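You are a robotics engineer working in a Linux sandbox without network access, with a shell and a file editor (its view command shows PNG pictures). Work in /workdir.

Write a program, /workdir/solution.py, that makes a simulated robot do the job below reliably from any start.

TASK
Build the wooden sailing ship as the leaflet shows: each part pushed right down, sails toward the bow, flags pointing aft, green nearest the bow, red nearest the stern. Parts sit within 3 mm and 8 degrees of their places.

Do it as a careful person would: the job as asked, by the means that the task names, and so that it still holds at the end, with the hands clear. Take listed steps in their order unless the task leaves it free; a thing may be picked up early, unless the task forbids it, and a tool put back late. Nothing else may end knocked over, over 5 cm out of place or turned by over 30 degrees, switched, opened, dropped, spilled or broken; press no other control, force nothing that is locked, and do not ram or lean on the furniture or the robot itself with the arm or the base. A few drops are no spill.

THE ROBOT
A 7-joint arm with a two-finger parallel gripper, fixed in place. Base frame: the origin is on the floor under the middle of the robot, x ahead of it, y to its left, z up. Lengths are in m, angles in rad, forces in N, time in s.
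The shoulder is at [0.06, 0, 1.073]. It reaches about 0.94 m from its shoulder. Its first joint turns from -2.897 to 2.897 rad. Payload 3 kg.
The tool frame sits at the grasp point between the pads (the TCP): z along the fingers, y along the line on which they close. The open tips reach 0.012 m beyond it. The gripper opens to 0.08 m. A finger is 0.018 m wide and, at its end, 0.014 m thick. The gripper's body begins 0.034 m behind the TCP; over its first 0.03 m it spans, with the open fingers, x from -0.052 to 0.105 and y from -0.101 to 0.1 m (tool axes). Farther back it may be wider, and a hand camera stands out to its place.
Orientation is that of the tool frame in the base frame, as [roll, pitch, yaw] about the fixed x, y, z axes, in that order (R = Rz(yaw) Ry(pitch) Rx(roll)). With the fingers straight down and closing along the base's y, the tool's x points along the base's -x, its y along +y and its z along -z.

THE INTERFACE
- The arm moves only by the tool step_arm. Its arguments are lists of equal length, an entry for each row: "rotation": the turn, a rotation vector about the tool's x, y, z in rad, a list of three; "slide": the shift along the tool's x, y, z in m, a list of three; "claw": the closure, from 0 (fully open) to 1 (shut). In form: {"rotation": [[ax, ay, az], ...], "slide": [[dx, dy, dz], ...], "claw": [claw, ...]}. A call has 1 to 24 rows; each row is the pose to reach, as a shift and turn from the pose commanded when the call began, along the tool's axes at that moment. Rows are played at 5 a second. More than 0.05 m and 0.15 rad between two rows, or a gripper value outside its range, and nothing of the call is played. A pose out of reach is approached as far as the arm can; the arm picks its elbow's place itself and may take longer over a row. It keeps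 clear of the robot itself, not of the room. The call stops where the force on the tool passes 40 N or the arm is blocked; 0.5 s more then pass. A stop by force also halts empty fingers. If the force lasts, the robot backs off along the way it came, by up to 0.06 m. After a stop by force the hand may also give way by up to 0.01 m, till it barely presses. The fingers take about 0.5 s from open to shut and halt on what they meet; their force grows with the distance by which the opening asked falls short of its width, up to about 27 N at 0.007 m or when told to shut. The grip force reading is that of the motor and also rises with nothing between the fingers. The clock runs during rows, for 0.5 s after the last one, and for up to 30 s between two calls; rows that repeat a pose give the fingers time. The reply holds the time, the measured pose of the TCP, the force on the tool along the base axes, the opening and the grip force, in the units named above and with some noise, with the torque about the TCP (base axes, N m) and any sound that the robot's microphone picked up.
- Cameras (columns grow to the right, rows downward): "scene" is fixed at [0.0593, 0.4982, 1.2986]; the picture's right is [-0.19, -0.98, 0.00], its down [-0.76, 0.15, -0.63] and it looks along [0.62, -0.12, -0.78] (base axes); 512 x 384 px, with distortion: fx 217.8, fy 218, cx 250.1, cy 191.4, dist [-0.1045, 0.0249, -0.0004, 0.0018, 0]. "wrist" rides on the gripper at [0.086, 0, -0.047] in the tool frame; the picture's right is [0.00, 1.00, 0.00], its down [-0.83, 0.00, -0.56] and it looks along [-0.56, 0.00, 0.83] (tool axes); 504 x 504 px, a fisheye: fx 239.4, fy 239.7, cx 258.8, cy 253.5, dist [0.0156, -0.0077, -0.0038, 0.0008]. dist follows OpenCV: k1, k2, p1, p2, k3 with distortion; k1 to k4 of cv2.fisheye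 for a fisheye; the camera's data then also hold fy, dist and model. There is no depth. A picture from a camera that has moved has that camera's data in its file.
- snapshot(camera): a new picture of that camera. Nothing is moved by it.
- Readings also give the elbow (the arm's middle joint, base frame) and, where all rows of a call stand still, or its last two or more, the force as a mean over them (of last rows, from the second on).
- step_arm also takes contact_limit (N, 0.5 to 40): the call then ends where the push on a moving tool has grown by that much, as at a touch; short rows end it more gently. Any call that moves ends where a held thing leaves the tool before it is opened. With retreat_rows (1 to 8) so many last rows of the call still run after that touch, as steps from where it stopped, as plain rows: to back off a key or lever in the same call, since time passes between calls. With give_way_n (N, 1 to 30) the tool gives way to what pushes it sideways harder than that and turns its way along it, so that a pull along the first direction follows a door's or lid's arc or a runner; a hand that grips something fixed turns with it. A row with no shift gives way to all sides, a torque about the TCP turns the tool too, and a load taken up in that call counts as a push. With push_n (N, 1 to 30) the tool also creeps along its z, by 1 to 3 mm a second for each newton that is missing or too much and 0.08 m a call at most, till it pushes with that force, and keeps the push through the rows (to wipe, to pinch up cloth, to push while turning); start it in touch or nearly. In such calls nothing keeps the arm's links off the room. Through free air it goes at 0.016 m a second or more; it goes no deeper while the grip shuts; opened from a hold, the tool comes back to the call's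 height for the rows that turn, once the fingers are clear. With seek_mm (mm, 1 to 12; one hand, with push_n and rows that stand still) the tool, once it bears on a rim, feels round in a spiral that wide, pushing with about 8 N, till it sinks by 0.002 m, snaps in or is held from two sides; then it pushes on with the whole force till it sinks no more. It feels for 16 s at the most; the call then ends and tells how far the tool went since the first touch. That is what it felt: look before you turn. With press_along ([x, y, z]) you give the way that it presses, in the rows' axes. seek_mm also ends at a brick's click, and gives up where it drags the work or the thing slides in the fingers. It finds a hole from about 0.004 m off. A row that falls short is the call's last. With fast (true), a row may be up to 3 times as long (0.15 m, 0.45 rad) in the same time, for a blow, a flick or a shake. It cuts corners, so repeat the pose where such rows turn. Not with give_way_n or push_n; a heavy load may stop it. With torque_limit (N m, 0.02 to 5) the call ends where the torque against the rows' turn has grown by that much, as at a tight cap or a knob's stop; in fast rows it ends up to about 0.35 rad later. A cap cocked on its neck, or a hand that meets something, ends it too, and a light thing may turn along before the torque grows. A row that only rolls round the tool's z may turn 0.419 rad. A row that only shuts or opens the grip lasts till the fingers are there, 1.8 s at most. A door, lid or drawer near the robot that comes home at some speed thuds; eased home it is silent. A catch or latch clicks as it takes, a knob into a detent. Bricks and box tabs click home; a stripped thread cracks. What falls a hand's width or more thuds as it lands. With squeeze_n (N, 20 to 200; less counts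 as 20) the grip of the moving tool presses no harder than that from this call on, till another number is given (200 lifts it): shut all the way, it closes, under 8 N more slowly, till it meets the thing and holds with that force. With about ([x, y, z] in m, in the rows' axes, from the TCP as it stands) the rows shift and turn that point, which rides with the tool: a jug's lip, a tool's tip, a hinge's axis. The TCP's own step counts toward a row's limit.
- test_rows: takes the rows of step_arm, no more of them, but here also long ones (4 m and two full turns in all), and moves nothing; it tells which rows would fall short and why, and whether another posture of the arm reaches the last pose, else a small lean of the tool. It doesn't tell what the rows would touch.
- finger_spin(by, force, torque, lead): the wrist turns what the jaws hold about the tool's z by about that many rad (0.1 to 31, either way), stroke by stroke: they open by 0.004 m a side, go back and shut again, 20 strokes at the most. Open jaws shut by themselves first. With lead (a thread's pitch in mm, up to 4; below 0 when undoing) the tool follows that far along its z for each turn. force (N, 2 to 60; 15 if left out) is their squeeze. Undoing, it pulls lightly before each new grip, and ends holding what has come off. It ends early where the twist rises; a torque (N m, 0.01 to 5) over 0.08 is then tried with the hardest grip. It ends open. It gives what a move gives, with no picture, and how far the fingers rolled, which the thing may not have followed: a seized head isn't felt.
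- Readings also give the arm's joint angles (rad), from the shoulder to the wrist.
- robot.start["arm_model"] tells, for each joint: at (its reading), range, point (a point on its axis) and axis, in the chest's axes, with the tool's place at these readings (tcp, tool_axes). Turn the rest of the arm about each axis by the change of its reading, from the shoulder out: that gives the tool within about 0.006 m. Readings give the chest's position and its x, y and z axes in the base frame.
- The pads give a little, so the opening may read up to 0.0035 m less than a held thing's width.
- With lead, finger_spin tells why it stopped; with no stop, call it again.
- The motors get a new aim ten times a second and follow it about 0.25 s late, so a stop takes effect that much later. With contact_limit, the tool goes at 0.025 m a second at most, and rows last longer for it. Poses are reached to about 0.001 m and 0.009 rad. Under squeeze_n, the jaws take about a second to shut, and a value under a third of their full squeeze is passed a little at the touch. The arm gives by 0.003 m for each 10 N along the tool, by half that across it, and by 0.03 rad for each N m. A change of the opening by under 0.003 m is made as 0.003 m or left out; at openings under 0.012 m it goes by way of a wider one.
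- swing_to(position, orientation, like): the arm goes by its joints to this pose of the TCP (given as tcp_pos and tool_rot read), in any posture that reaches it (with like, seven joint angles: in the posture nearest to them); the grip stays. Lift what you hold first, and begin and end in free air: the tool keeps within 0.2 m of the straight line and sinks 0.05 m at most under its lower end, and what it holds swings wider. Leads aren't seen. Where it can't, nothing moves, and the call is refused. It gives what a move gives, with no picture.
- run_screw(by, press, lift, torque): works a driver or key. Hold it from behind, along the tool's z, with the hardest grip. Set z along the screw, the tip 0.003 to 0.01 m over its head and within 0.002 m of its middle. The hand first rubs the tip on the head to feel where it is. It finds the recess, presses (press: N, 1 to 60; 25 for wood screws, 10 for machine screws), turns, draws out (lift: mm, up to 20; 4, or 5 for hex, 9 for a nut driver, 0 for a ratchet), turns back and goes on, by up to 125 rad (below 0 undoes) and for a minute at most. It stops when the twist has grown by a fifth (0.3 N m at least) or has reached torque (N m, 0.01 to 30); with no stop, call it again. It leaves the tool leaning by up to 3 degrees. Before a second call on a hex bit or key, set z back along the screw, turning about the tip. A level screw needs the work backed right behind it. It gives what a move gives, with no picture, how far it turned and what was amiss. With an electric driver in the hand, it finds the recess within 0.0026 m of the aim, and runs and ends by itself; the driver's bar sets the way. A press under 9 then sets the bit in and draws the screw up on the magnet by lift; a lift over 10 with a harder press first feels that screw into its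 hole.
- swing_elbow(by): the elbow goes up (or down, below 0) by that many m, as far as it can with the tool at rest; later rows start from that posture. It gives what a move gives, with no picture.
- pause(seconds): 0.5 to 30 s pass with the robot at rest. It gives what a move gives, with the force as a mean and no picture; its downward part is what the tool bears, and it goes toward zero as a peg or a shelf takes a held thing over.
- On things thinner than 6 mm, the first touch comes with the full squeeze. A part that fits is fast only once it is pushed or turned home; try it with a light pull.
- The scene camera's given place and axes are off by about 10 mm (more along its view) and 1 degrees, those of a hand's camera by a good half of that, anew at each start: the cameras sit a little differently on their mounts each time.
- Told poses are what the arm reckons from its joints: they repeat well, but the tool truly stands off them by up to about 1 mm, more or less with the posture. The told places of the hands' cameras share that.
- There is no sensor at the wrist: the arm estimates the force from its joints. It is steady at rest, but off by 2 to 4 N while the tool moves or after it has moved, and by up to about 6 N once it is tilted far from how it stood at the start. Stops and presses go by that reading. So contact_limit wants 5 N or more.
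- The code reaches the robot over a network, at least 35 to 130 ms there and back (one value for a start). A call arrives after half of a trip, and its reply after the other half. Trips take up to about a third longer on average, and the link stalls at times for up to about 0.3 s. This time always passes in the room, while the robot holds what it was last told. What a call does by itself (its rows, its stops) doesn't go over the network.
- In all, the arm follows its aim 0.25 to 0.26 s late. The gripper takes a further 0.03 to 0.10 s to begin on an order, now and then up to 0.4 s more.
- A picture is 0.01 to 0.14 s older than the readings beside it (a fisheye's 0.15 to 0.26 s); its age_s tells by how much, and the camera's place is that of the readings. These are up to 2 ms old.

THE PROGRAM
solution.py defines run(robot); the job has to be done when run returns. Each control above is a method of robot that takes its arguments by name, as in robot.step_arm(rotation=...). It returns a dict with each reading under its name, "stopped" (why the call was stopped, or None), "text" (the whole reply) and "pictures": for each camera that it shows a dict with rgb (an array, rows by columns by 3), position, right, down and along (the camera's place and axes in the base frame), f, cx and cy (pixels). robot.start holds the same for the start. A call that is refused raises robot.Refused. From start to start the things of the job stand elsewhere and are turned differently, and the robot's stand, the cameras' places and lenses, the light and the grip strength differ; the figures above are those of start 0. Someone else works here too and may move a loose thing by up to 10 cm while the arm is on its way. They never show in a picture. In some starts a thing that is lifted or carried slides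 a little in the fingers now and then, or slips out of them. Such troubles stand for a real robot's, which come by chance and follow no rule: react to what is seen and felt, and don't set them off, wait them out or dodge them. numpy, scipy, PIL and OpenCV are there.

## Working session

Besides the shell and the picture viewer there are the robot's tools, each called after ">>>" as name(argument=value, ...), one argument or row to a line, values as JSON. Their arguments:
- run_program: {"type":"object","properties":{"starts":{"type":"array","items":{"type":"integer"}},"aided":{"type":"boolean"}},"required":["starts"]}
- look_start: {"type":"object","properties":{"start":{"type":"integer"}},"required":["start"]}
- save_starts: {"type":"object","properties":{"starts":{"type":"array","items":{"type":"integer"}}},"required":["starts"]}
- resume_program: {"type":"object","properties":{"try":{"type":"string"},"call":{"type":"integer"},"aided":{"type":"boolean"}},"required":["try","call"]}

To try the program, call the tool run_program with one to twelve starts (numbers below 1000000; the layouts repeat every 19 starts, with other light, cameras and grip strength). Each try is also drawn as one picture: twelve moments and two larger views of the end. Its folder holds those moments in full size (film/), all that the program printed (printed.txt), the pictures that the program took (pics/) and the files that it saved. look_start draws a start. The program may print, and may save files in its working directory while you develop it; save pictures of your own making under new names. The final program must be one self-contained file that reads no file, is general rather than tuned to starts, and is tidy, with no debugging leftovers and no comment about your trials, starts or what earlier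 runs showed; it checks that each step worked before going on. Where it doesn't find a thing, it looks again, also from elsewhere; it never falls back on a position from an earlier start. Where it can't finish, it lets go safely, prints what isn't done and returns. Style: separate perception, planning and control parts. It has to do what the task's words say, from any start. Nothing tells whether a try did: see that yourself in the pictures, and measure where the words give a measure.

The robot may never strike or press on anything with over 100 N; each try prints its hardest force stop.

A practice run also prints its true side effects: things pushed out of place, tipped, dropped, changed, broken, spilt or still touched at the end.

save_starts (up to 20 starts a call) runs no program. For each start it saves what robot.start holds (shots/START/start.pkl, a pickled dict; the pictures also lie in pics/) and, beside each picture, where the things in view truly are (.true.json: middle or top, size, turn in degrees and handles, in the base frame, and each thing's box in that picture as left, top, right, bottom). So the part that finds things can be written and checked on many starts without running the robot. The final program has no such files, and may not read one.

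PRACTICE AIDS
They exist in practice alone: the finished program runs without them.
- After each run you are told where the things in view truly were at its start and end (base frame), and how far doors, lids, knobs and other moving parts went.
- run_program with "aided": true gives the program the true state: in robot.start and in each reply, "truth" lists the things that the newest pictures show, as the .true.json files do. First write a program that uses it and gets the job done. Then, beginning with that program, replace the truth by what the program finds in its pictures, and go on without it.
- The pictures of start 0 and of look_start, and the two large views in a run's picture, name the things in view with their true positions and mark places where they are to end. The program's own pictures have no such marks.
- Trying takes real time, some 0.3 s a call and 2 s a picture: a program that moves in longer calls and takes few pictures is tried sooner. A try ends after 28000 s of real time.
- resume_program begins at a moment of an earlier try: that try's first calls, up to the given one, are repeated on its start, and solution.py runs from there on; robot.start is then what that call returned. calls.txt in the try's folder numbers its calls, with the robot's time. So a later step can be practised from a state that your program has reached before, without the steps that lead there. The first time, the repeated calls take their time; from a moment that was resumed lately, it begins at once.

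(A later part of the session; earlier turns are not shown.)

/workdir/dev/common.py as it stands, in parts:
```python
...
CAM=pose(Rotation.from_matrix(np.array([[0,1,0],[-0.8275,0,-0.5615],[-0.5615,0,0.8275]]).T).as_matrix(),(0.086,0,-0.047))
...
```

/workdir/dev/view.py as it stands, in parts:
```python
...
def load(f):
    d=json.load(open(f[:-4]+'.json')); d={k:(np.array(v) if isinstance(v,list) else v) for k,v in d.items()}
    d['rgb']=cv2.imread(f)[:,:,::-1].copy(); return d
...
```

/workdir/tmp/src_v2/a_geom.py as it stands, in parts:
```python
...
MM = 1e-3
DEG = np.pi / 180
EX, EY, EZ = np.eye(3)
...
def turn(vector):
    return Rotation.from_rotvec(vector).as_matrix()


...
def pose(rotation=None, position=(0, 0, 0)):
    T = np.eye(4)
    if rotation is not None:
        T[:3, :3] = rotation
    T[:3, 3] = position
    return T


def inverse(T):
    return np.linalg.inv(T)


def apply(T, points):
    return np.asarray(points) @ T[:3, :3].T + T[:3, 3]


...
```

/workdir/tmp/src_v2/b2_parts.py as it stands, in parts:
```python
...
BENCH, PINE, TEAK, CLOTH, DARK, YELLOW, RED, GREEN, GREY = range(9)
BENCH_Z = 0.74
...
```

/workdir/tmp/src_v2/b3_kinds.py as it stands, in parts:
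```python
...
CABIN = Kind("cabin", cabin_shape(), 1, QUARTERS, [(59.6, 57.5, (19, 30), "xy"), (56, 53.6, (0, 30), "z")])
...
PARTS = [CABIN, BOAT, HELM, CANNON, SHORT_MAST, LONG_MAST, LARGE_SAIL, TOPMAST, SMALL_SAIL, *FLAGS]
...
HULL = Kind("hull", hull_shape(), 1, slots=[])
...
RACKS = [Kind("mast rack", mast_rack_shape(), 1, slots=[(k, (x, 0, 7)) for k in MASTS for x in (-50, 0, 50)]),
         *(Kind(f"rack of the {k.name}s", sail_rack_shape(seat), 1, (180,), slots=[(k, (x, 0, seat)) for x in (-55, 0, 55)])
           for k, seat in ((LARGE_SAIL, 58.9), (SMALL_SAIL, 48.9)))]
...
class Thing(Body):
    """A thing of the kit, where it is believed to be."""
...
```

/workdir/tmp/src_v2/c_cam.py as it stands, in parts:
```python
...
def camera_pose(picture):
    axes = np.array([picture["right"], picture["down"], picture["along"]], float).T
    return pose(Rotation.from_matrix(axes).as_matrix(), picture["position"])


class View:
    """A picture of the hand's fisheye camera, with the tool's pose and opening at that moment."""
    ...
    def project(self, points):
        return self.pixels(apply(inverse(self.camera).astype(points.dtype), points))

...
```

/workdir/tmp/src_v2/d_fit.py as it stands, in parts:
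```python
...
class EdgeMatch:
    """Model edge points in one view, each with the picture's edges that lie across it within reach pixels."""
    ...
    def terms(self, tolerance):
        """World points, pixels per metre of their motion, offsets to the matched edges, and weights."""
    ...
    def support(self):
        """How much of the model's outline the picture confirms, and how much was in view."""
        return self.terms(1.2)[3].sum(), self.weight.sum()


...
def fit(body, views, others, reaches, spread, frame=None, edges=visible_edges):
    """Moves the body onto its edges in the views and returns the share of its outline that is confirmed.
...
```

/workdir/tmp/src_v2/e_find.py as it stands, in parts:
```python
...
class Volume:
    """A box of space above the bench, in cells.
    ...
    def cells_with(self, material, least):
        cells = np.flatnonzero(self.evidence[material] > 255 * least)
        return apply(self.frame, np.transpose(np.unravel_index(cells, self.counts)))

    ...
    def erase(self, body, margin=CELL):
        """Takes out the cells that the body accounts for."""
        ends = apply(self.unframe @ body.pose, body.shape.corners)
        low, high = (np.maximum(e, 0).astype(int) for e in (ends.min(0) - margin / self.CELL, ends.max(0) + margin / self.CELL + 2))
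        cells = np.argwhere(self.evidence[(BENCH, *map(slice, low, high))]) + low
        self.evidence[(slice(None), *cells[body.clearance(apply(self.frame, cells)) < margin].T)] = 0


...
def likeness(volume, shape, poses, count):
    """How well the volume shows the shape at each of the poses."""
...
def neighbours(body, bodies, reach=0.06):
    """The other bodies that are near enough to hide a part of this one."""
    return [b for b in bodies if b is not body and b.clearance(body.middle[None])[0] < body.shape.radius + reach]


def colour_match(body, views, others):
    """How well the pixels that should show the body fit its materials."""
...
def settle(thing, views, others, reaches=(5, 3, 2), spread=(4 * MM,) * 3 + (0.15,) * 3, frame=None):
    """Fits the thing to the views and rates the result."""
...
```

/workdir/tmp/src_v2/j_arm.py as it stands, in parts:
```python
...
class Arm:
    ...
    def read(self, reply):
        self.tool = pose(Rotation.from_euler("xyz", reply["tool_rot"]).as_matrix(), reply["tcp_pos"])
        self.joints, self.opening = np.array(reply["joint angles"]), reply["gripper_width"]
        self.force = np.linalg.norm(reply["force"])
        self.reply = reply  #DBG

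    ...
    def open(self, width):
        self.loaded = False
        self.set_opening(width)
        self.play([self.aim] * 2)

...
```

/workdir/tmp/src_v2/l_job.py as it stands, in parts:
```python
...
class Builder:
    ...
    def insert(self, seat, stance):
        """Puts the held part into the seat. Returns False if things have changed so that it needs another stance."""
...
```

View /workdir/tmp/v.png

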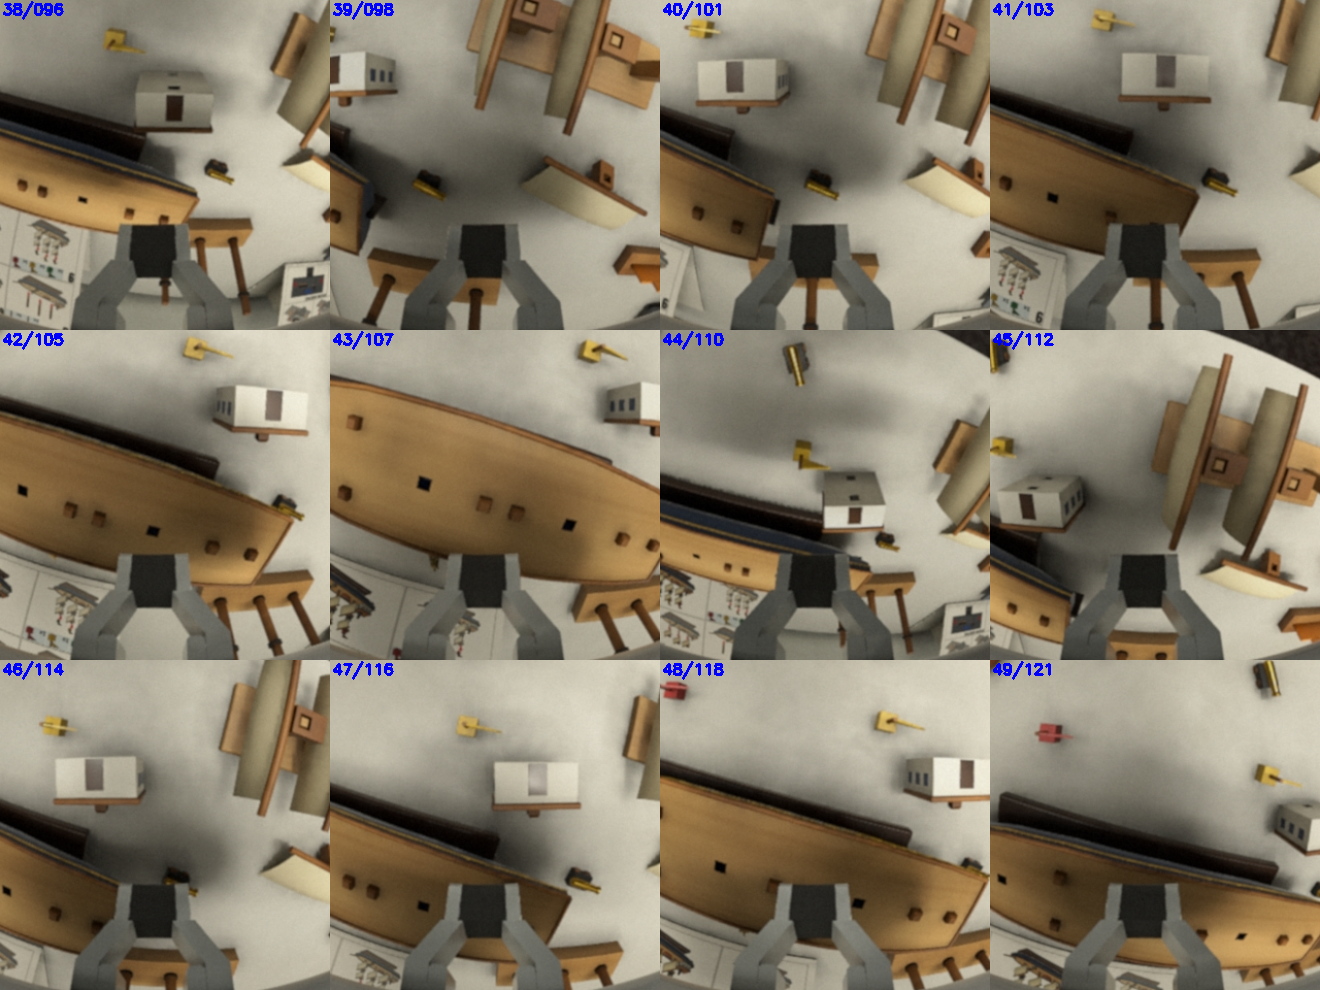

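```bash
cd /workdir; cat > tmp/c242b.py <<'E'
import sys; sys.path.insert(0,'/workdir/dev')
from rl import *
import time
np.set_printoptions(precision=3,suppress=True,linewidth=200)
fs=sorted(glob.glob('/workdir/runs/035_start242/pics/*_wrist.png'),key=lambda f:int(f.split('/')[-1].split('_')[0]))
def V(k,o=0.08): p=vw.load(fs[k]); return View(p,camera_pose(p)@inverse(CAM),o)
d=pickle.load(open('tmp/c242.pkl','rb')); View.mount_error=d['me']; bench=d['bench']; hull=Thing(HULL,d['hull'])
kinds={k.name:k for k in RACKS+PARTS}
things=[hull]+[Thing(kinds[n],p) for n,p in d['things'] if n!='cabin']
rng=np.random.default_rng(0)
mid=np.array([0.358,0.576,0.769])
if __name__=='__main__':
  vs=[V(k,0) for k in range(38,44)]
  res=[]
  for T,m in CABIN.rests:
    if abs(T[2,2])>0.5: continue
    for a in range(0,360,20):
        P=pose(turn(EZ*a*DEG))@T; P[2,3]+=BENCH_Z; P[:2,3]+=mid[:2]-apply(P,CABIN.shape.middle)[:2]
        res.append(settle(Thing(CABIN,P),vs,things,(6,4,2)))
  res.sort(key=lambda t:-t.merit)
  for t in res[:6]: print(round(t.merit,2),t.middle,t.pose[2,:3],t.pose[:3,2])
  t=res[0]; pickle.dump(t.pose,open('tmp/c242_true.pkl','wb'))
  m=apply(inverse(bench),mid)[:2]
  vol=Volume(bench,(*(m-.18),0),(*(m+.18),.15),vs,[hull])
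  for x in things: vol.erase(x)
  print('likeness',likeness(vol,CABIN.shape,t.pose[None],200), len(vol.cells_with(TEAK,0.4)))
E
python tmp/c242b.py; sed -n 60,183p src/b_shape.py
```

```text
0.33 [0.355 0.577 0.768] [ 0.997 -0.037  0.069] [0.475 0.877 0.069]
0.33 [0.355 0.577 0.768] [-0.997  0.037  0.069] [0.475 0.877 0.069]
0.28 [0.359 0.575 0.769] [0.006 0.998 0.069] [0.474 0.878 0.069]
0.25 [0.361 0.574 0.768] [-0.038 -0.997  0.071] [0.472 0.879 0.071]
0.18 [0.357 0.577 0.769] [0.082 0.993 0.083] [0.537 0.84  0.083]
0.16 [0.357 0.577 0.769] [-0.083 -0.993  0.088] [0.537 0.839 0.088]
likeness [0.244] 22260

def box(x, y, z, material, **options):
    (x0, x1), (y0, y1), (z0, z1) = extents(x, y, z)
    return Solid([rectangle(x0, x1, y0, y1, z0), rectangle(x0, x1, y0, y1, z1)], material, **options)


def peg(x, y, widths, heights, material, **options):
    """An upright square bar with these widths at these heights."""
    rings = [rectangle(x - w / 2, x + w / 2, y - w / 2, y + w / 2, z) for w, z in zip(widths, heights)]
    return Solid(rings, material, **options)


def rod(a, b, radius, material, end_radius=None, sides=12, **options):
    axis = unit(np.subtract(b, a))
    u = unit(np.cross(axis, EX if abs(axis[0]) < 0.9 else EY))
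    angles = np.arange(sides) * 2 * np.pi / sides
    circle = (np.outer(np.cos(angles), u) + np.outer(np.sin(angles), np.cross(axis, u))) * (1 + 1.6 / sides ** 2)
    return Solid([a + radius * circle, b + (end_radius or radius) * circle], material, **options)


def mirrored(half, z):
    """A level ring from its port half."""
    return [(x, y, z) for x, y in half] + [(x, -y, z) for x, y in half[::-1] if y > 0]


class Shape:
    """Solids with points along their edges and on their surface.

    Marks (holes, windows) are only seen and hide nothing; hems are further lines that show as edges;
    tips are further points that stand out of the solids.
    """

    def __init__(self, solids, spacing=1.5 * MM, hems=(), tips=()):
        self.solids, self.spacing = solids, spacing
        bulk = [s for s in solids if not s.mark]
        self.normals = np.concatenate([s.normals for s in bulk]).astype(np.float32)
        self.offsets = np.concatenate([s.offsets for s in bulk]).astype(np.float32)
        self.firsts = np.cumsum([0] + [len(s.offsets) for s in bulk[:-1]])
        self.corners = np.concatenate([s.corners for s in bulk] + [np.reshape(tips, (-1, 3)) * MM])
        self.outmost = self.corners[ConvexHull(self.corners).vertices]
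        self.middle, self.size = (self.corners.min(0) + self.corners.max(0)) / 2, np.ptp(self.corners, axis=0)
        self.radius = np.linalg.norm(self.corners - self.middle, axis=1).max()
        self._sample_edges(hems)
        self._sample_skin()

    def _sample_edges(self, hems):
        edges = [edge for solid in self.solids if solid.outlined for edge in solid.edges()]
        edges += [(a, b, EZ, -EZ) for hem in hems for a, b in itertools.pairwise(np.array(hem) * MM)]
        rows = []
        for a, b, left, right in edges:
            length = np.linalg.norm(b - a)
            if length > 0.8 * MM:
                count = max(1, int(length / self.spacing + 0.37))
                rows += [(a + (b - a) * (k + 0.5) / count, unit(b - a), left, right) for k in range(count)]
        rows = np.array(rows).reshape(-1, 4, 3)
        self.edge_points, self.edge_tangents, self.edge_left, self.edge_right = rows.transpose(1, 0, 2)
        self.edge_sharp = np.sum(self.edge_left * self.edge_right, 1) < 0.6

    def _sample_skin(self):
        rng = np.random.default_rng(0)
        skins = [s.skin(self.spacing, rng) for s in self.solids]
        points, normals = (np.concatenate(x) for x in zip(*skins))
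        materials = np.repeat([s.material for s in self.solids], [len(p) for p, _ in skins])
        outside = self.clearance(points + 0.1 * MM * normals) > 0
        for solid in self.solids:
            if solid.mark:
                under = (points @ solid.normals.T - solid.offsets).max(1) < 0.3 * MM
                outside &= ~under | (materials == solid.material)
        order = rng.permutation(np.flatnonzero(outside))
        self.skin_points, self.skin_normals, self.skin_materials = points[order], normals[order], materials[order]

    def rough(self):
        """Corners, edges and skin, thinned out to points about 3 mm apart."""
        return thinned(np.concatenate([self.corners, self.edge_points, self.skin_points]), 3 * MM)

    def clearance(self, points):
        """A lower bound of each point's distance to the shape; negative inside."""
        heights = self.normals @ points.astype(np.float32).T - self.offsets[:, None]
        return np.maximum.reduceat(heights, self.firsts).min(0)

    def hides(self, eye, points, grow=0.0):
        """Whether the shape, grown by so much, stands between the eye and each point."""
        rays = eye - points
        share = np.clip(np.sum((self.middle - points) * rays, 1) / np.sum(rays * rays, 1), 0, 1)
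        near = np.linalg.norm(points + share[:, None] * rays - self.middle, axis=1) < self.radius + 2 * abs(grow)
        hidden = np.zeros(len(points), bool)
        if near.any():
            start = self.normals @ points[near].astype(np.float32).T - self.offsets[:, None] - np.float32(grow)
            rate = self.normals @ rays[near].astype(np.float32).T
            rate[rate == 0] = 1e-9
            crossing = -start / rate
            enter = np.maximum.reduceat(np.where(rate < 0, crossing, 0), self.firsts)
            leave = np.minimum.reduceat(np.where(rate > 0, crossing, 1), self.firsts)
            hidden[near] = (np.maximum(enter, 0) < np.minimum(leave, 1)).any(0)
        return hidden


class Body:
    """A shape at a pose."""

    def __init__(self, shape, at):
        self.shape, self.pose = shape, at

    @property
    def middle(self):
        return apply(self.pose, self.shape.middle)

    @property
    def skin(self):
        return apply(self.pose, self.shape.skin_points)

    @property
    def lowest(self):
        return apply(self.pose, self.shape.outmost)[:, 2].min()

    def clearance(self, points):
        return self.shape.clearance(apply(inverse(self.pose), points))

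    def hides(self, eye, points, grow=0.0):
        back = inverse(self.pose)
        return self.shape.hides(apply(back, eye), apply(back, points), grow)
```

```bash
cd /workdir; cat src/h_plan.py; cat dev/m_drop.py
```

```text
# =============================================================================
# Planning: keeping clear of things
# =============================================================================

class Scene:
    """What is known of the things on the bench."""

    def __init__(self):
        self.bench = self.hull = None
        self.fixtures, self.loose, self.seated = [], [], {}
        self.ever_filled = set()  # seats
        self.doubted = []  # loose parts that could not be taken, and so may have been seen wrongly
        self.cleared = []  # places from which parts were put aside since one was seated
        self.clutter = np.zeros((0, 3))
        self.failures = []  # poses of the tool in which something went wrong
        self.detours = collections.Counter()  # how often a part of each kind was put down since one was seated
        self.caution = 1.0  # the share of the usual least room that the hand has to keep

    @property
    def ship(self):
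        return [self.hull, *self.seated.values()] if self.hull else []

    @property
    def things(self):
        return self.ship + self.fixtures + self.loose

    def on_bench(self, points):
        """The points in the bench's frame: along its front edge, across it and up."""
        return apply(inverse(self.bench), points)

    @property
    def centre(self):
        """The middle of the work place."""
        return apply(self.bench, (self.on_bench(self.hull.middle)[0], 0.26, 0))

    def add(self, things):
        for thing in things:
            (self.loose if thing.kind in PARTS else self.fixtures).append(thing)
            self.clutter = self.clutter[thing.clearance(self.clutter) > 12 * MM]
            alike = [other for other in self.things if other.kind is thing.kind]
            for other in [other for other in alike if other in self.doubted][:max(0, len(alike) - thing.kind.count)]:
                self.remove(other)

    def remove(self, thing):
        (self.loose if thing.kind in PARTS else self.fixtures).remove(thing)

    def fill(self, seat, part):
        self.seated[seat] = part
        self.ever_filled.add(seat)
        self.detours[part.kind], self.doubted, self.cleared = 0, [], []

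    def as_seated(self, seats):
        """The parts as they would sit in those of the seats that are empty."""
        return [Thing(seat.kind, self.hull.pose @ seat.poses[0]) for seat in seats if seat not in self.seated]

    def unseat(self, seat):
        """Takes back the part in the seat and those on top of it."""
        self.seated.pop(seat, None)
        for other in [other for other in self.seated if other.base is seat]:
            self.unseat(other)

    def lacking(self):
        known = collections.Counter(thing.kind for thing in self.things if thing not in self.doubted)
        return collections.Counter({kind: kind.count for kind in RACKS + PARTS}) - known

    def move_ship(self, hull_pose):
        change = hull_pose @ inverse(self.hull.pose)
        for thing in self.ship:
            thing.pose = change @ thing.pose

    def obstacles(self, without=(), more=()):
        return Obstacles([thing for thing in self.things + list(more) if thing not in without], self)


class Obstacles:
    """Points on everything that the robot has to keep clear of."""

    CELL, CORNER = 5 * MM, np.array([-1.0, -1.0])

    def __init__(self, bodies, scene):
        self.failures, self.caution = scene.failures, scene.caution
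        self.points = np.concatenate([apply(body.pose, body.shape.rough) for body in bodies] + [scene.clutter]).astype(np.float32)

    def near(self, point, radius):
        return self.points[np.sum(np.square(self.points[:, :2] - point[:2]), 1) < radius ** 2]

    def mistrust(self, tool):
        """A cost for poses like those in which something went wrong."""
        return sum(2.0 for other in self.failures for apart, angle in [gap(tool, other)] if apart < 15 * MM and angle < 20 * DEG)

    def cells(self, points):
        return tuple(np.moveaxis(((points[..., :2] - self.CORNER) / self.CELL).astype(int).clip(0, 499), -1, 0))

    def tree(self):
        return cKDTree(self.points)

    def link_room(self, links):
        """The share of room that the arm keeps, for each row of balls on its links."""
        return (self.tree.query(links, distance_upper_bound=0.12)[0].min(1) - LINK_RADIUS - 0.008 * self.caution) / 0.035

    def heights(self):
        heights = np.full((500, 500), BENCH_Z, np.float32)
        np.maximum.at(heights, self.cells(self.points), self.points[:, 2])
        return heights

    def floor_plan(self, height):
        """For each cell, how far it is to anything that stands higher than this."""
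        return ndimage.distance_transform_edt(self.heights < BENCH_Z + height) * self.CELL

    def skyline(self):
        """The height above which it is safe to travel."""
        return cv2.dilate(self.heights, cv2.getStructuringElement(cv2.MORPH_ELLIPSE, (11, 11))) + 0.022

    def needed_lift(self, tools, links, load=None):
        """How far each of the tool's poses has to be raised to be above the skyline; load is given in the tool's frame."""
        points = HAND_OUTLINE if load is None else np.r_[HAND_OUTLINE, apply(load.pose, load.shape.rough[::5])]
        ring = np.array([LINK_RADIUS * share * level(angle) - LINK_RADIUS * np.sqrt(1 - share ** 2) * EZ
                         for share in (0.45, 0.95) for angle in np.arange(0, 360, 30) * DEG])
        points = np.concatenate([spread_over(tools, points), (links[:, :, None] + ring).reshape(len(links), -1, 3)], 1)
        return np.maximum((self.skyline[self.cells(points)] - points[..., 2]).max(1), 0)


LINK_RADIUS = 0.065
HAND_OUTLINE = np.concatenate([PALM.rough[PALM.rough[:, 2] > -0.11][::2], PALM.corners,
                               np.mgrid[-10:11:20, -54:55:18, 10:11].reshape(3, -1).T * MM])
RISE = np.array([0, 8, 18, 30, 48, 72, 100, 135, 175, 220]) * MM
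BACK_OFF = 30 * MM


def room_share(shape, points, least, plenty):
    """1 where the points stay plenty away from the shape, falling to 0 where they come as near as least."""
    for axis in (2, 0, 1):
        points = points[np.abs(points[:, axis] - shape.middle[axis]) < shape.size[axis] / 2 + plenty]
    return min(1, (shape.clearance(points).min() - least) / (plenty - least)) if len(points) else 1


def hand_room(points, width, shifts, caution=1.0, own=False):
    """The share of room that the hand keeps from points in the tool's frame, when it is shifted in these ways."""
    least = 1
    for shift in shifts:
        moved = points - shift.astype(np.float32)
        jaws = moved[np.abs(moved[:, 0]) < 17 * MM]
        outside = np.abs(jaws[:, 1]) - width / 2
        jaws[:, 1] = outside - (PAD_GAP if own else outside.clip(0, PAD_GAP))
        least = min(least, room_share(FINGER, jaws, *((1.4 * MM, 3 * MM) if own else (1.8 * MM * caution, 4.5 * MM))),
                    room_share(PALM, moved, *((3 * MM, 6 * MM) if own else (4 * MM * caution, 14 * MM))))
        if least <= 0:
            break
    return least


class Stance:
    """How the hand stands at a part. It comes and goes along way, and straight up from there."""

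    def __init__(self, grasp, tool, joints, way, cost):
        self.grasp, self.tool, self.joints, self.way, self.cost = grasp, tool, joints, way, cost
        self.width, self.part = grasp.widths[0], tool @ inverse(grasp.poses[0])


class Site:
    """The stances at a part, for each of the grasps with the part at each of the poses; they are worked out on demand."""

    def __init__(self, kin, kind, poses, grasps, obstacles):
        self.kin, self.kind, self.grasps, self.obstacles = kin, kind, grasps, obstacles
        self.tools = np.array(poses)[:, None] @ grasps.poses
        self.bounds = posture_cost(self.tools, grasps.widths)
        self.points = [obstacles.near(apply(at, kind.shape.middle), 0.24 + kind.shape.radius) for at in poses]
        self.stances = {}

    def costs(self, picks):
        """The costs of the stances for these grasps, a row for each of the part's poses."""
        keys = list(itertools.product(range(len(self.tools)), picks))
        self.work_out([key for key in keys if key not in self.stances and np.isfinite(self.bounds[key])])
        return np.reshape([self.stances[key].cost if self.stances.get(key) else np.inf for key in keys], (len(self.tools), -1))

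    def stance(self, k):
        """The best stance for a grasp, or None."""
        return self.stances.get((self.costs([k]).argmin(), k))

    def work_out(self, keys):
        self.stances.update(dict.fromkeys(keys))
        free = [(key, room, way) for key in keys for room, way in [self.hand_way(*key)] if room > 0]
        if not free:
            return
        tools = np.array([self.tools[key] for key, _, _ in free])
        joints, reached = self.kin.solve(tools)
        raised, reached_too = self.kin.solve(tools + 0.06 * np.outer((0, 0, 1, 0), (0, 0, 0, 1)), joints, steps=8)
        strains = np.maximum(self.kin.strain(joints), self.kin.strain(raised))
        link_rooms = self.obstacles.link_room(self.kin.links(joints))
        for n, (key, room, way) in enumerate(free):
            if reached[n] and reached_too[n] and link_rooms[n] > 0:
                cost = self.bounds[key] + strains[n] + 2.5 * (1 - min(room, link_rooms[n])) ** 2 + self.obstacles.mistrust(tools[n])
                self.stances[key] = Stance(self.grasps.only([key[1]]), tools[n], joints[n], way, cost)

    def hand_way(self, place, k):
        """The share of room that the hand has as it comes and goes, and the way that it takes."""
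        tool, width, points = self.tools[place, k], self.grasps.widths[k], self.points[place]
        up = tool[2, :3]
        points = apply(inverse(tool).astype(np.float32), points[points[:, 2] > hand_bottom(tool, width) - 0.02])
        room = hand_room(points, width, np.outer(RISE, up), self.obstacles.caution)
        if room > 0 and width > 0 and up[2] > -0.999:
            own = apply(inverse(self.grasps.poses[k]), self.kind.shape.rough)
            if hand_room(own, width, np.outer(RISE[1:6], up), own=True) < 0.3:
                shifts = np.r_[np.outer((0.3, 0.65), -BACK_OFF * EZ), np.outer(RISE, up) - BACK_OFF * EZ]
                room = min(room, hand_room(points, width, shifts, self.obstacles.caution),
                           hand_room(own, width, shifts[2:8], own=True))
                return room, -BACK_OFF * tool[:3, 2]
        return room, np.zeros(3)


def cheapest(bounds, costs, limit=np.inf):
    """The index with the least cost, and that cost. bounds are lower bounds, by which most costs need not be worked out."""
    best, order, size = None, np.argsort(bounds), 12
    while len(order := order[bounds[order] < limit - 0.05]):
        values = costs(order[:size], limit)
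        if values.min() < limit:
            best, limit = order[values.argmin()], values.min()
        order, size = order[size:], min(2 * size, 300)
    return best, limit


def best_pick(site, onward=0.0, then=None, limit=np.inf):
    """The best stance to take a part in, and the whole cost with what follows: a cost for each grasp, or a site."""
    def costs(picks, limit):
        values = given[picks] + site.costs(picks).min(0)
        if then is not None:
            hopeful = values + following[picks] < limit
            values[hopeful] += then.costs(picks[hopeful]).min(0)
            values[~hopeful] = np.inf
        return values

    given, following = site.grasps.costs + onward, 0 if then is None else then.bounds.min(0)
    k, cost = cheapest(given + site.bounds.min(0) + following, costs, limit)
    return (None, np.inf) if k is None else (site.stance(k), cost)


def route(kin, obstacles, start, posture, goal, load=None):
    """Poses that lead over everything, from straight above start to goal, itself raised over the skyline; or None."""
    ends, joints = np.array([start, goal]), np.array([posture, kin.solve([goal])[0][0]])
    ends[:, 2, 3] += obstacles.needed_lift(ends, kin.links(joints), load)
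    joints, reached = kin.solve(ends, joints, margin=0.05, steps=10)
    if not reached[1]:
        return None
    joints = np.linspace(*joints, 50)
    tools = kin.forward(joints)[0]
    tools[[0, -1]] = ends
    for _ in range(2):
        heights = tools[:, 2, 3] + obstacles.needed_lift(tools, kin.links(joints), load)
        for _ in range(1500):
            heights[1:-1] = np.maximum(heights[1:-1], (heights[:-2] + heights[2:]) / 2)
        tools[:, 2, 3] = heights
        joints, reached = kin.solve(tools, joints, margin=0.05, steps=6)
        reached[[0, -1]] = True
        tools[~reached] = kin.forward(joints)[0][~reached]
    return tools


DROP_RNG = np.random.default_rng(os.getpid())
DROPPED = collections.Counter()
DROP_PLAN = {BOAT: 0.5, SHORT_MAST: 0.35, LONG_MAST: 0.5, TOPMAST: 0.35}
STEPS[:] = [[STEPS[1][0]], STEPS[3], STEPS[4], STEPS[5]]
plain_take = Builder.take


def dropping_take(self, thing, stance, views):
    plain_take(self, thing, stance, views)
    if thing.pose[2, 2] > 0.98 and DROPPED[thing.kind] < 1 + (thing.kind is TOPMAST) and DROP_RNG.random() < DROP_PLAN.get(thing.kind, 0):
        DROPPED[thing.kind] += 1
        arm = self.arm
        goal = arm.tool.copy()
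        share = DROP_RNG.uniform(0.0, 0.4)
        goal[:2, 3] += share * (self.scene.hull.middle - goal[:3, 3])[:2]
        goal[2, 3] += DROP_RNG.uniform(0.0, 0.04)
        goal[:3, :3] = turn(DROP_RNG.normal(0, 0.15, 3) * (1, 1, 0)) @ goal[:3, :3]
        self.scout.travel(goal)
        log("DROP", thing.kind.name, show(arm.tool))
        arm.open(0.05)
        arm.play([arm.aim] * 3)
        raise Trouble("dropped for practice")


Builder.take = dropping_take
```

```bash
cd /workdir; cat src/l_job.py
```

```text
# =============================================================================
# Control: the job
# =============================================================================

class Builder:
    ABOVE = 35 * MM  # how far over a part the hand has a last look
    MISSES = np.array([(0, 0), (0.6, 0), (1.2, 0), (-1.2, 0), (0.6, 1.2), (0.6, -1.2), (2.4, 0), (-2.4, 0)]) * MM

    def __init__(self, robot):
        self.arm, self.scene, kin = Arm(robot), Scene(), Kinematics(robot.start)
        self.scout, self.planner = Scout(self.arm, kin, self.scene), Planner(kin, self.scene)
        self.prepared, self.uncovered, self.hunts = set(), [], 0
        self.passed_over = None  # the last part for which a close look called for another stance; once is enough

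    def empty_seats(self):
        """The empty seats of the leaflet's first step that is not done."""
        return next(filter(None, ([seat for seat in seats if seat not in self.scene.seated] for seats in STEPS)), [])

    def build(self):
        scout = self.scout
        scout.surveyed = resume(self)  #DBG
        for _ in range(110):
            try:
                checkpoint(self)  #DBG
                if not scout.surveyed:
                    scout.survey()
                elif scout.hold:
                    self.lay_down()
                elif scout.suspects:
                    scout.search_suspects()
                elif self.empty_seats():
                    self.advance(self.empty_seats())
                elif self.inspect():
                    return
            except Trouble as trouble:
                log("TROUBLE", trouble)  #DBG
                print(f"Trying again, as {trouble}.")
                self.recover()
        raise Stuck("too much went wrong")

    def advance(self, seats):
        """Makes one move toward filling the seats."""
        self.scene.caution = 1.0
        move = NO_MOVE if seats[0] in self.prepared else self.planner.precaution(seats)
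        if not move.thing:
            self.prepared.update(seats)
            move = self.planner.move_toward(seats)
        if move.thing:
            self.make(move)
        else:
            self.hunt(seats)

    def hunt(self, seats):
        """Goes after a part that is lacking or cannot be taken: looks anew, drags it out, lifts fallen sails, searches."""
        scene, scout = self.scene, self.scout
        self.hunts += 1
        if self.hunts > 10:
            raise Stuck("a part could not be found or taken")
        scene.doubted = [thing for thing in scene.loose if any(thing.kind is seat.kind for seat in seats)]
        fallen = [thing for thing in scene.loose if thing.kind in SAILS and thing.pose[2, 2] < 0.98 and thing not in self.uncovered]
        if scene.doubted and self.hunts % 5 == 1:
            for thing in scene.doubted:
                scout.lose(thing)
        elif self.hunts % 5 and (move := self.planner.drag_out(scene.doubted)).thing:
            self.make(move)
        elif self.hunts > 1 and (move := self.planner.next_move([(thing, None) for thing in fallen])).thing:
            scout.suspects.append(move.thing.middle)
            self.make(move)
        else:
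            scene.failures.clear()
            scout.search_everywhere()

    def inspect(self):
        """Looks the finished ship over; tells whether all its parts are in their places."""
        views = self.scout.around(self.scene.hull.middle, 0.3)
        self.scout.follow_ship(views)
        self.scout.audit_seats(views)
        return not self.empty_seats()

    def recover(self):
        arm, scout = self.arm, self.scout
        self.prepared.clear()
        if scout.hold and not arm.loaded:
            scout.hold = None
            scout.suspects.append(arm.tool[:3, 3])

    def leave(self):
        """Puts down what the hand still holds and takes the hand away."""
        for _ in range(3):
            with contextlib.suppress(Trouble, Stuck):
                if self.arm.loaded:
                    self.lay_down()
        self.recover()
        with contextlib.suppress(Trouble):
            self.scout.travel(self.scout.high_up(heading(self.arm.tool[:3, 3])))

    def make(self, move):
        log("MOVE", desc(move.thing), "->", move.seat and move.seat.name, "direct" if move.direct else "", "%.1f" % move.cost, "w%.0f tilt %.0f" % (move.stance.width / MM, np.arccos(min(1, -move.stance.tool[2, 2])) / DEG))  #DBG
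        with self.attempt(move.stance):
            stance, views = self.approach(move)
            if stance is None:
                return
            if move.drag is not None:
                return self.drag(move.thing, stance, move.drag)
            if stance.width == 0:
                return self.tip(move.thing, stance)
            self.take(move.thing, stance, views)
        if not move.seat:
            self.scene.cleared.append(move.thing.middle)
        hold = self.scout.hold
        for _ in range(4):
            stance = move.seat and hold.square and self.planner.seat_site(move.seat, hold.grasp).stance(0)
            if not stance or not (move.direct or stance.cost < MOVE_COST):
                break
            with self.attempt(stance):
                if self.insert(move.seat, stance):
                    return
        self.lay_down(move.seat)

    @contextlib.contextmanager
    def attempt(self, stance):
        """Notes the stance if things go wrong in it, so that another is chosen next time."""
        try:
            yield
        except Trouble:
            self.scene.failures.append(stance.tool)
            raise

    def approach(self, move):
        """Looks at the part from above. Returns the stance for it as it truly lies, None if the move is off, and the views."""
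        thing, scout = move.thing, self.scout
        self.arm.set_opening(self.arm.FULL_OPENING)
        views = scout.both_sides(shifted(move.stance.tool, move.stance.way + 2 * self.ABOVE * EZ))
        if not views:
            raise Trouble("the part is out of reach")
        seen = refitted(thing, views, self.scene.things, scout.rng)
        log("  seen %.2f" % seen.merit, show(inverse(thing.pose) @ seen.pose), off_truth(seen))  #DBG
        if seen.merit < 0.3:
            scout.lose(thing)
            return None, views
        before, thing.pose = thing.pose, squared(thing.kind, seen.pose)
        apart, angle = gap(before, thing.pose)
        if not scout.audit(views, thing.middle) or apart > 6 * MM or angle > 12 * DEG:
            return None, views
        stance = self.planner.pick_site(thing, grasps=move.stance.grasp).stance(0)
        if stance and stance.cost < move.stance.cost + 1.5:
            return stance, views
        if thing is self.passed_over and apart < 2.5 * MM:
            thing.pose = before
            return move.stance, views
        self.passed_over = thing
        return None, views

    def come_down(self, stance, goal):
        """Brings the hand over a pose near the stance, and down to it."""
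        arm, kin = self.arm, self.scout.kin
        if not self.scout.travel(goal):
            raise Trouble("the place is out of reach")
        if self.scene.obstacles().link_room(kin.links(kin.solve([stance.tool], arm.joints, steps=8)[0]))[0] < -0.1:
            raise Trouble("the arm would touch something")
        if not arm.loaded:
            arm.set_opening(stance.width and stance.width + 2 * PAD_GAP)
        arm.creep(goal)

    def way_out(self, stance):
        return stance.way if stance.way.any() else self.ABOVE * EZ

    def withdraw(self, stance):
        self.arm.move(shifted(self.arm.tool, self.way_out(stance)), self.arm.GENTLE)

    def look_again(self, thing, views):
        """Adds a view of the part to the others and refines its pose; tells whether it is still there."""
        scout = self.scout
        views.append(self.arm.look())
        if scout.clear_views(thing, views[-1:], 0.5) and scout.sighting(thing, views[-1:]).merit < 0.15:
            scout.lose(thing)
            return False
        seen = refitted(thing, views, self.scene.things)
        log("  again %.2f" % seen.merit, show(inverse(thing.pose) @ seen.pose))  #DBG
        if gap(seen.pose, thing.pose)[0] < 3 * MM:
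            thing.pose = squared(thing.kind, seen.pose)
        return True

    def take(self, thing, stance, views):
        arm, scene, scout = self.arm, self.scene, self.scout
        self.come_down(stance, shifted(stance.tool, self.way_out(stance)))
        if not self.look_again(thing, views):
            raise Trouble("the part is gone")
        goal = thing.pose @ stance.grasp.poses[0]
        arrived = arm.feel([goal], 8) or gap(arm.tool, goal)[0] < 2 * MM
        if arrived:
            arm.move(goal)
            arrived = self.look_again(thing, views)
        if arrived:
            arm.shut()
        if not arrived or arm.empty or arm.force > 15:
            log("  miss", arrived, arm.opening, show(inverse(goal) @ arm.tool), arm.joints)  #DBG
            arm.open(stance.width + 2 * PAD_GAP)
            self.withdraw(stance)
            raise Trouble("the fingers missed the part")
        scene.remove(thing)
        scout.hold, arm.loaded = Hold(thing, views[-1], arm.look(), scene.things), True
        arm.move(shifted(arm.tool, 0.02 * EZ), arm.SLOW)
        arm.move(shifted(arm.tool, 0.02 * EZ), arm.GENTLE)
        scout.look()
        log("  held %.2f" % scout.hold.merits[-1], "square" if scout.hold.square else "askew", show(scout.hold.at @ stance.grasp.poses[0]), off_truth(scout.hold.body(arm.tool)))  #DBG

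    def tip(self, sail, stance):
        """Tips over a sail that stands on its back, with the shut fingers."""
        fallen, paths = tipping_push(sail)
        path = min(paths, key=lambda path: gap(path[0], stance.tool)[1])
        self.come_down(stance, path[0])
        self.arm.feel(path[1:], 9)
        log("  tipped", show(inverse(path[-1]) @ self.arm.tool), self.arm.reply["force"])  #DBG
        self.scene.failures.append(stance.tool)
        self.withdraw(stance)
        sail.pose = fallen
        self.confirm(sail)

    def drag(self, thing, stance, way):
        """Pulls a part over the bench by whatever the fingers get hold of; it has to be found anew after that."""
        arm = self.arm
        self.come_down(stance, shifted(stance.tool, self.way_out(stance)))
        self.scene.failures.append(stance.tool)
        if arm.feel([stance.tool], 8) or gap(arm.tool, stance.tool)[0] < 3 * MM:
            arm.shut()
            log("  nipped", arm.opening, arm.reply["force"])  #DBG
            arm.feel([shifted(arm.tool, 2 * MM * EZ), shifted(arm.tool, way + 2 * MM * EZ)], 7)
            log("  dragged", show(inverse(shifted(stance.tool, way)) @ self.arm.tool), arm.opening, arm.reply["force"])  #DBG
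            thing.pose = shifted(thing.pose, way)
        self.let_go(stance)
        self.scout.lose(thing)

    def confirm(self, thing):
        """Looks whether a part has come to rest where it should."""
        scout = self.scout
        views = scout.both_sides(shifted(self.arm.tool, self.ABOVE * EZ))
        seen = refitted(thing, views, self.scene.things, scout.rng)
        log("  laid", desc(seen), "%.2f" % seen.merit, show(inverse(thing.pose) @ seen.pose), off_truth(seen))  #DBG
        if seen.merit < 0.5:
            scout.lose(thing)
        else:
            thing.pose = squared(thing.kind, seen.pose)

    def lay_down(self, seat=None):
        arm, scene, scout = self.arm, self.scene, self.scout
        hold = scout.hold
        scene.detours[hold.kind] += 1
        for last_try in (False, False, True):
            stance, rest = self.planner.lay_down(hold.kind, hold.grasp, seat)
            if stance is None:
                raise Stuck("there is no room to put a part down")
            scout.travel(shifted(stance.tool, self.ABOVE * EZ))
            if not scout.audit([scout.look()], rest[:3, 3]):
                scout.search_suspects()
            elif last_try or self.as_planned(stance):
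                break
        with self.attempt(stance):
            self.come_down(stance, shifted(stance.tool, (0.015 if hold.sure else self.ABOVE) * EZ))
        if by_flap(hold.kind, stance.grasp)[0]:
            self.roll_over(stance)
        else:
            arm.feel([shifted(stance.tool, -0.5 * MM * EZ)], 5)
            self.let_go(stance)
        thing = Thing(hold.kind, rest)
        scene.add([thing])
        self.uncovered.append(thing)
        self.confirm(thing)

    def as_planned(self, stance):
        """Whether the part is still held as it was when the stance was planned."""
        apart, angle = gap(stance.grasp.poses[0], inverse(self.scout.hold.at))
        return apart < 1.5 * MM and angle < 3 * DEG

    def let_go(self, stance):
        self.arm.open(stance.width + 2 * PAD_GAP)
        self.scout.hold = None
        self.withdraw(stance)

    def roll_over(self, stance):
        """Sets a sail on the edge of its hub, and leads it over into its leaning rest."""
        arm, path = self.arm, rolling_path(stance.grasp)
        arm.feel([shifted(stance.tool, -1.5 * MM * EZ)], 5)
        log("  rolling", show(inverse(stance.tool) @ arm.tool), arm.reply["force"], "tilt %.0f" % (np.arccos(-arm.tool[2, 2]) / DEG), off_truth(self.scout.hold.body(arm.tool)))  #DBG
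        for at, width in zip(path.poses[1:], path.widths[1:]):
            arm.open(width)
            arm.move(stance.part @ at, arm.SLOW)
            if DEV.get("film"): arm.look(); log("  roll", [(t["tilt"], t["centre"]) for t in DEV["truth"] if "sail" in t["name"] and np.linalg.norm(t["centre"] - stance.part[:3, 3]) < 0.08], arm.reply["force"] if "force" in arm.reply else "")  #DBG
        self.scout.hold = None
        self.withdraw(stance)

    def seat_goal(self, seat, place, views):
        """The tool's pose with the held part right down at its place in the hull's frame, going by what the seat is on."""
        scene = self.scene
        base = scene.seated.get(seat.base, scene.hull)
        seen = Thing(base.kind, base.pose)
        spread = (1.5 * MM, 1.5 * MM, MM, 0.005, 0.005, 0.005) if seat.base else (MM, MM, 0.5 * MM, 0.001, 0.001, 0.01)
        support = fit(seen, views, neighbours(base, self.scout.screens(views[-1], base)), (4, 3, 2), spread)
        log("  base %.2f" % support, show(inverse(base.pose) @ seen.pose), "held %.2f" % self.scout.hold.merits[-1], off_truth(self.scout.hold.body(self.arm.tool)))  #DBG
        correction = seen.pose @ inverse(base.pose) if support > 0.25 else np.eye(4)
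        return correction @ scene.hull.pose @ place @ inverse(self.scout.hold.at)

    def insert(self, seat, stance):
        """Puts the held part into the seat. Returns False if things have changed so that it needs another stance."""
        arm, scene, scout = self.arm, self.scene, self.scout
        place = min(seat.poses, key=lambda T: gap(scene.hull.pose @ T, stance.part)[1])
        views = scout.both_sides(shifted(stance.tool, (seat.depth + self.ABOVE) * EZ))
        if not views or not scout.follow_ship(views) or not self.as_planned(stance):
            return False
        goal = self.seat_goal(seat, place, views)
        if max(scout.hold.merits[-3:]) < 0.35:
            raise Trouble("it is not clear how the part is held")
        self.come_down(stance, shifted(goal, (seat.depth + 0.009) * EZ))
        sideways = unit(stance.tool[:3, 1] * (1, 1, 0))
        for miss in self.MISSES:
            view = scout.look()
            if not self.as_planned(stance):
                return False
            goal = self.seat_goal(seat, place, views + [view])
            if seat.kind in MASTS:
                goal = shifted(goal, mast_correction(view, scout.hold.body(view.tool), goal @ scout.hold.at))
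            if self.press(shifted(goal, miss[0] * np.cross(sideways, EZ) + miss[1] * sideways), seat.depth):
                break
            arm.move(shifted(goal, (seat.depth + 0.012) * EZ), arm.GENTLE)
        else:
            raise Trouble("the part does not go in")
        part = Thing(seat.kind, scene.hull.pose @ place)
        scene.fill(seat, part)
        self.hunts = 0
        self.let_go(stance)
        views = scout.both_sides(shifted(arm.tool, self.ABOVE * EZ))
        log("  SEATED", seat.name)  #DBG
        if views and scout.follow_ship(views) and not scout.sits(part, views):
            scout.suspects.append(part.middle)
        return True

    def press(self, goal, depth):
        """Lowers the part, and once it has entered pushes it right down; tells whether it went there."""
        arm, aim = self.arm, self.arm.corrected(goal)
        for height, gain in ((6.5, 0.8), (4.5, 0.5), (2.5, 0.33)):
            arm.follow([shifted(aim, (depth + height * MM) * EZ)], arm.STEADY)
            aim = between(aim, arm.corrected(goal), gain)
            DEV["hover"] = DEV.get("hover", []) + [((arm.tool @ self.scout.hold.at - goal @ self.scout.hold.at)[:2, 3] / MM).round(1)]  #DBG
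        for force in (6, 14):
            arm.play(arm.rows([shifted(aim, -(2 + force / 2) * MM * EZ)], arm.SLOW), contact_limit=force)
            aim, short = arm.corrected(goal), arm.tool[2, 3] - goal[2, 3]
            log("  press", force, "short %.1f" % (short / MM), *DEV.pop("hover", []), ((arm.tool @ self.scout.hold.at - goal @ self.scout.hold.at)[:2, 3] / MM).round(1), arm.reply["force"])  #DBG
            if short < -(1 + force / 2) * MM:
                raise Trouble("the part has passed its seat")
            if short > depth - 0.6 * MM:
                break
        arm.ease_off()
        return short < 3 * MM


def run(robot):
    builder = Builder(robot)
    try:
        builder.build()
    except Stuck as reason:
        print(f"Stopped, as {reason}.")
    finally:  #DBG
        checkpoint(builder)  #DBG
    builder.leave()
    undone = [seat.name for seats in STEPS for seat in seats if seat not in builder.scene.seated]
    print("Not fitted: " + ", ".join(undone) if undone else "The ship is built.")
```

```bash
cd /workdir; cat > tmp/c242c.py <<'E'
exec(open('tmp/c242b.py').read().split("if __name__")[0])
vs=[V(k,0) for k in range(38,50)]
t=Thing(CABIN,pickle.load(open('tmp/c242_true.pkl','rb')))
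oth=neighbours(t,things)
print(fit(t,vs,oth,(5,3,2),(4*MM,)*3+(0.15,)*3), colour_match(t,vs,oth))
tiles=[]
for v in vs:
    m=EdgeMatch(v,t,oth,2); w=m.terms(1.2)[3]
    print('%.2f %.2f'%(m.support()[0]/(m.support()[1]+1e-9),colour_match(t,[v],oth)), end=' | ')
    c=v.project(t.middle); x0,y0=int(np.clip(c[0]-55,0,394)),int(np.clip(c[1]-55,0,394)); S=3
    im=cv2.resize(v.rgb[y0:y0+110,x0:x0+110],None,fx=S,fy=S,interpolation=cv2.INTER_CUBIC)
    px=(v.project(apply(t.pose,m.points))-(x0,y0)+0.5)*S
    for p,a,b in zip(px,w,m.weight): cv2.circle(im,tuple(int(q) for q in p),1,(0,200,0) if a>0.4*b else (255,0,0),-1)
    tiles.append(im)
im=np.vstack([np.hstack(tiles[i:i+4]) for i in (0,4,8)])
cv2.imwrite('tmp/v.png',im[...,::-1])
E
python tmp/c242c.py
```

```text
0.37132648433143367 0.7333345450167784
0.41 0.54 | 0.39 0.69 | 0.40 0.58 | 0.35 0.62 | 0.38 0.58 | 0.37 0.56 | 0.41 0.49 | 0.33 0.44 | 0.37 0.62 | 0.39 0.62 | 0.36 0.43 | 0.31 0.42 | 
```

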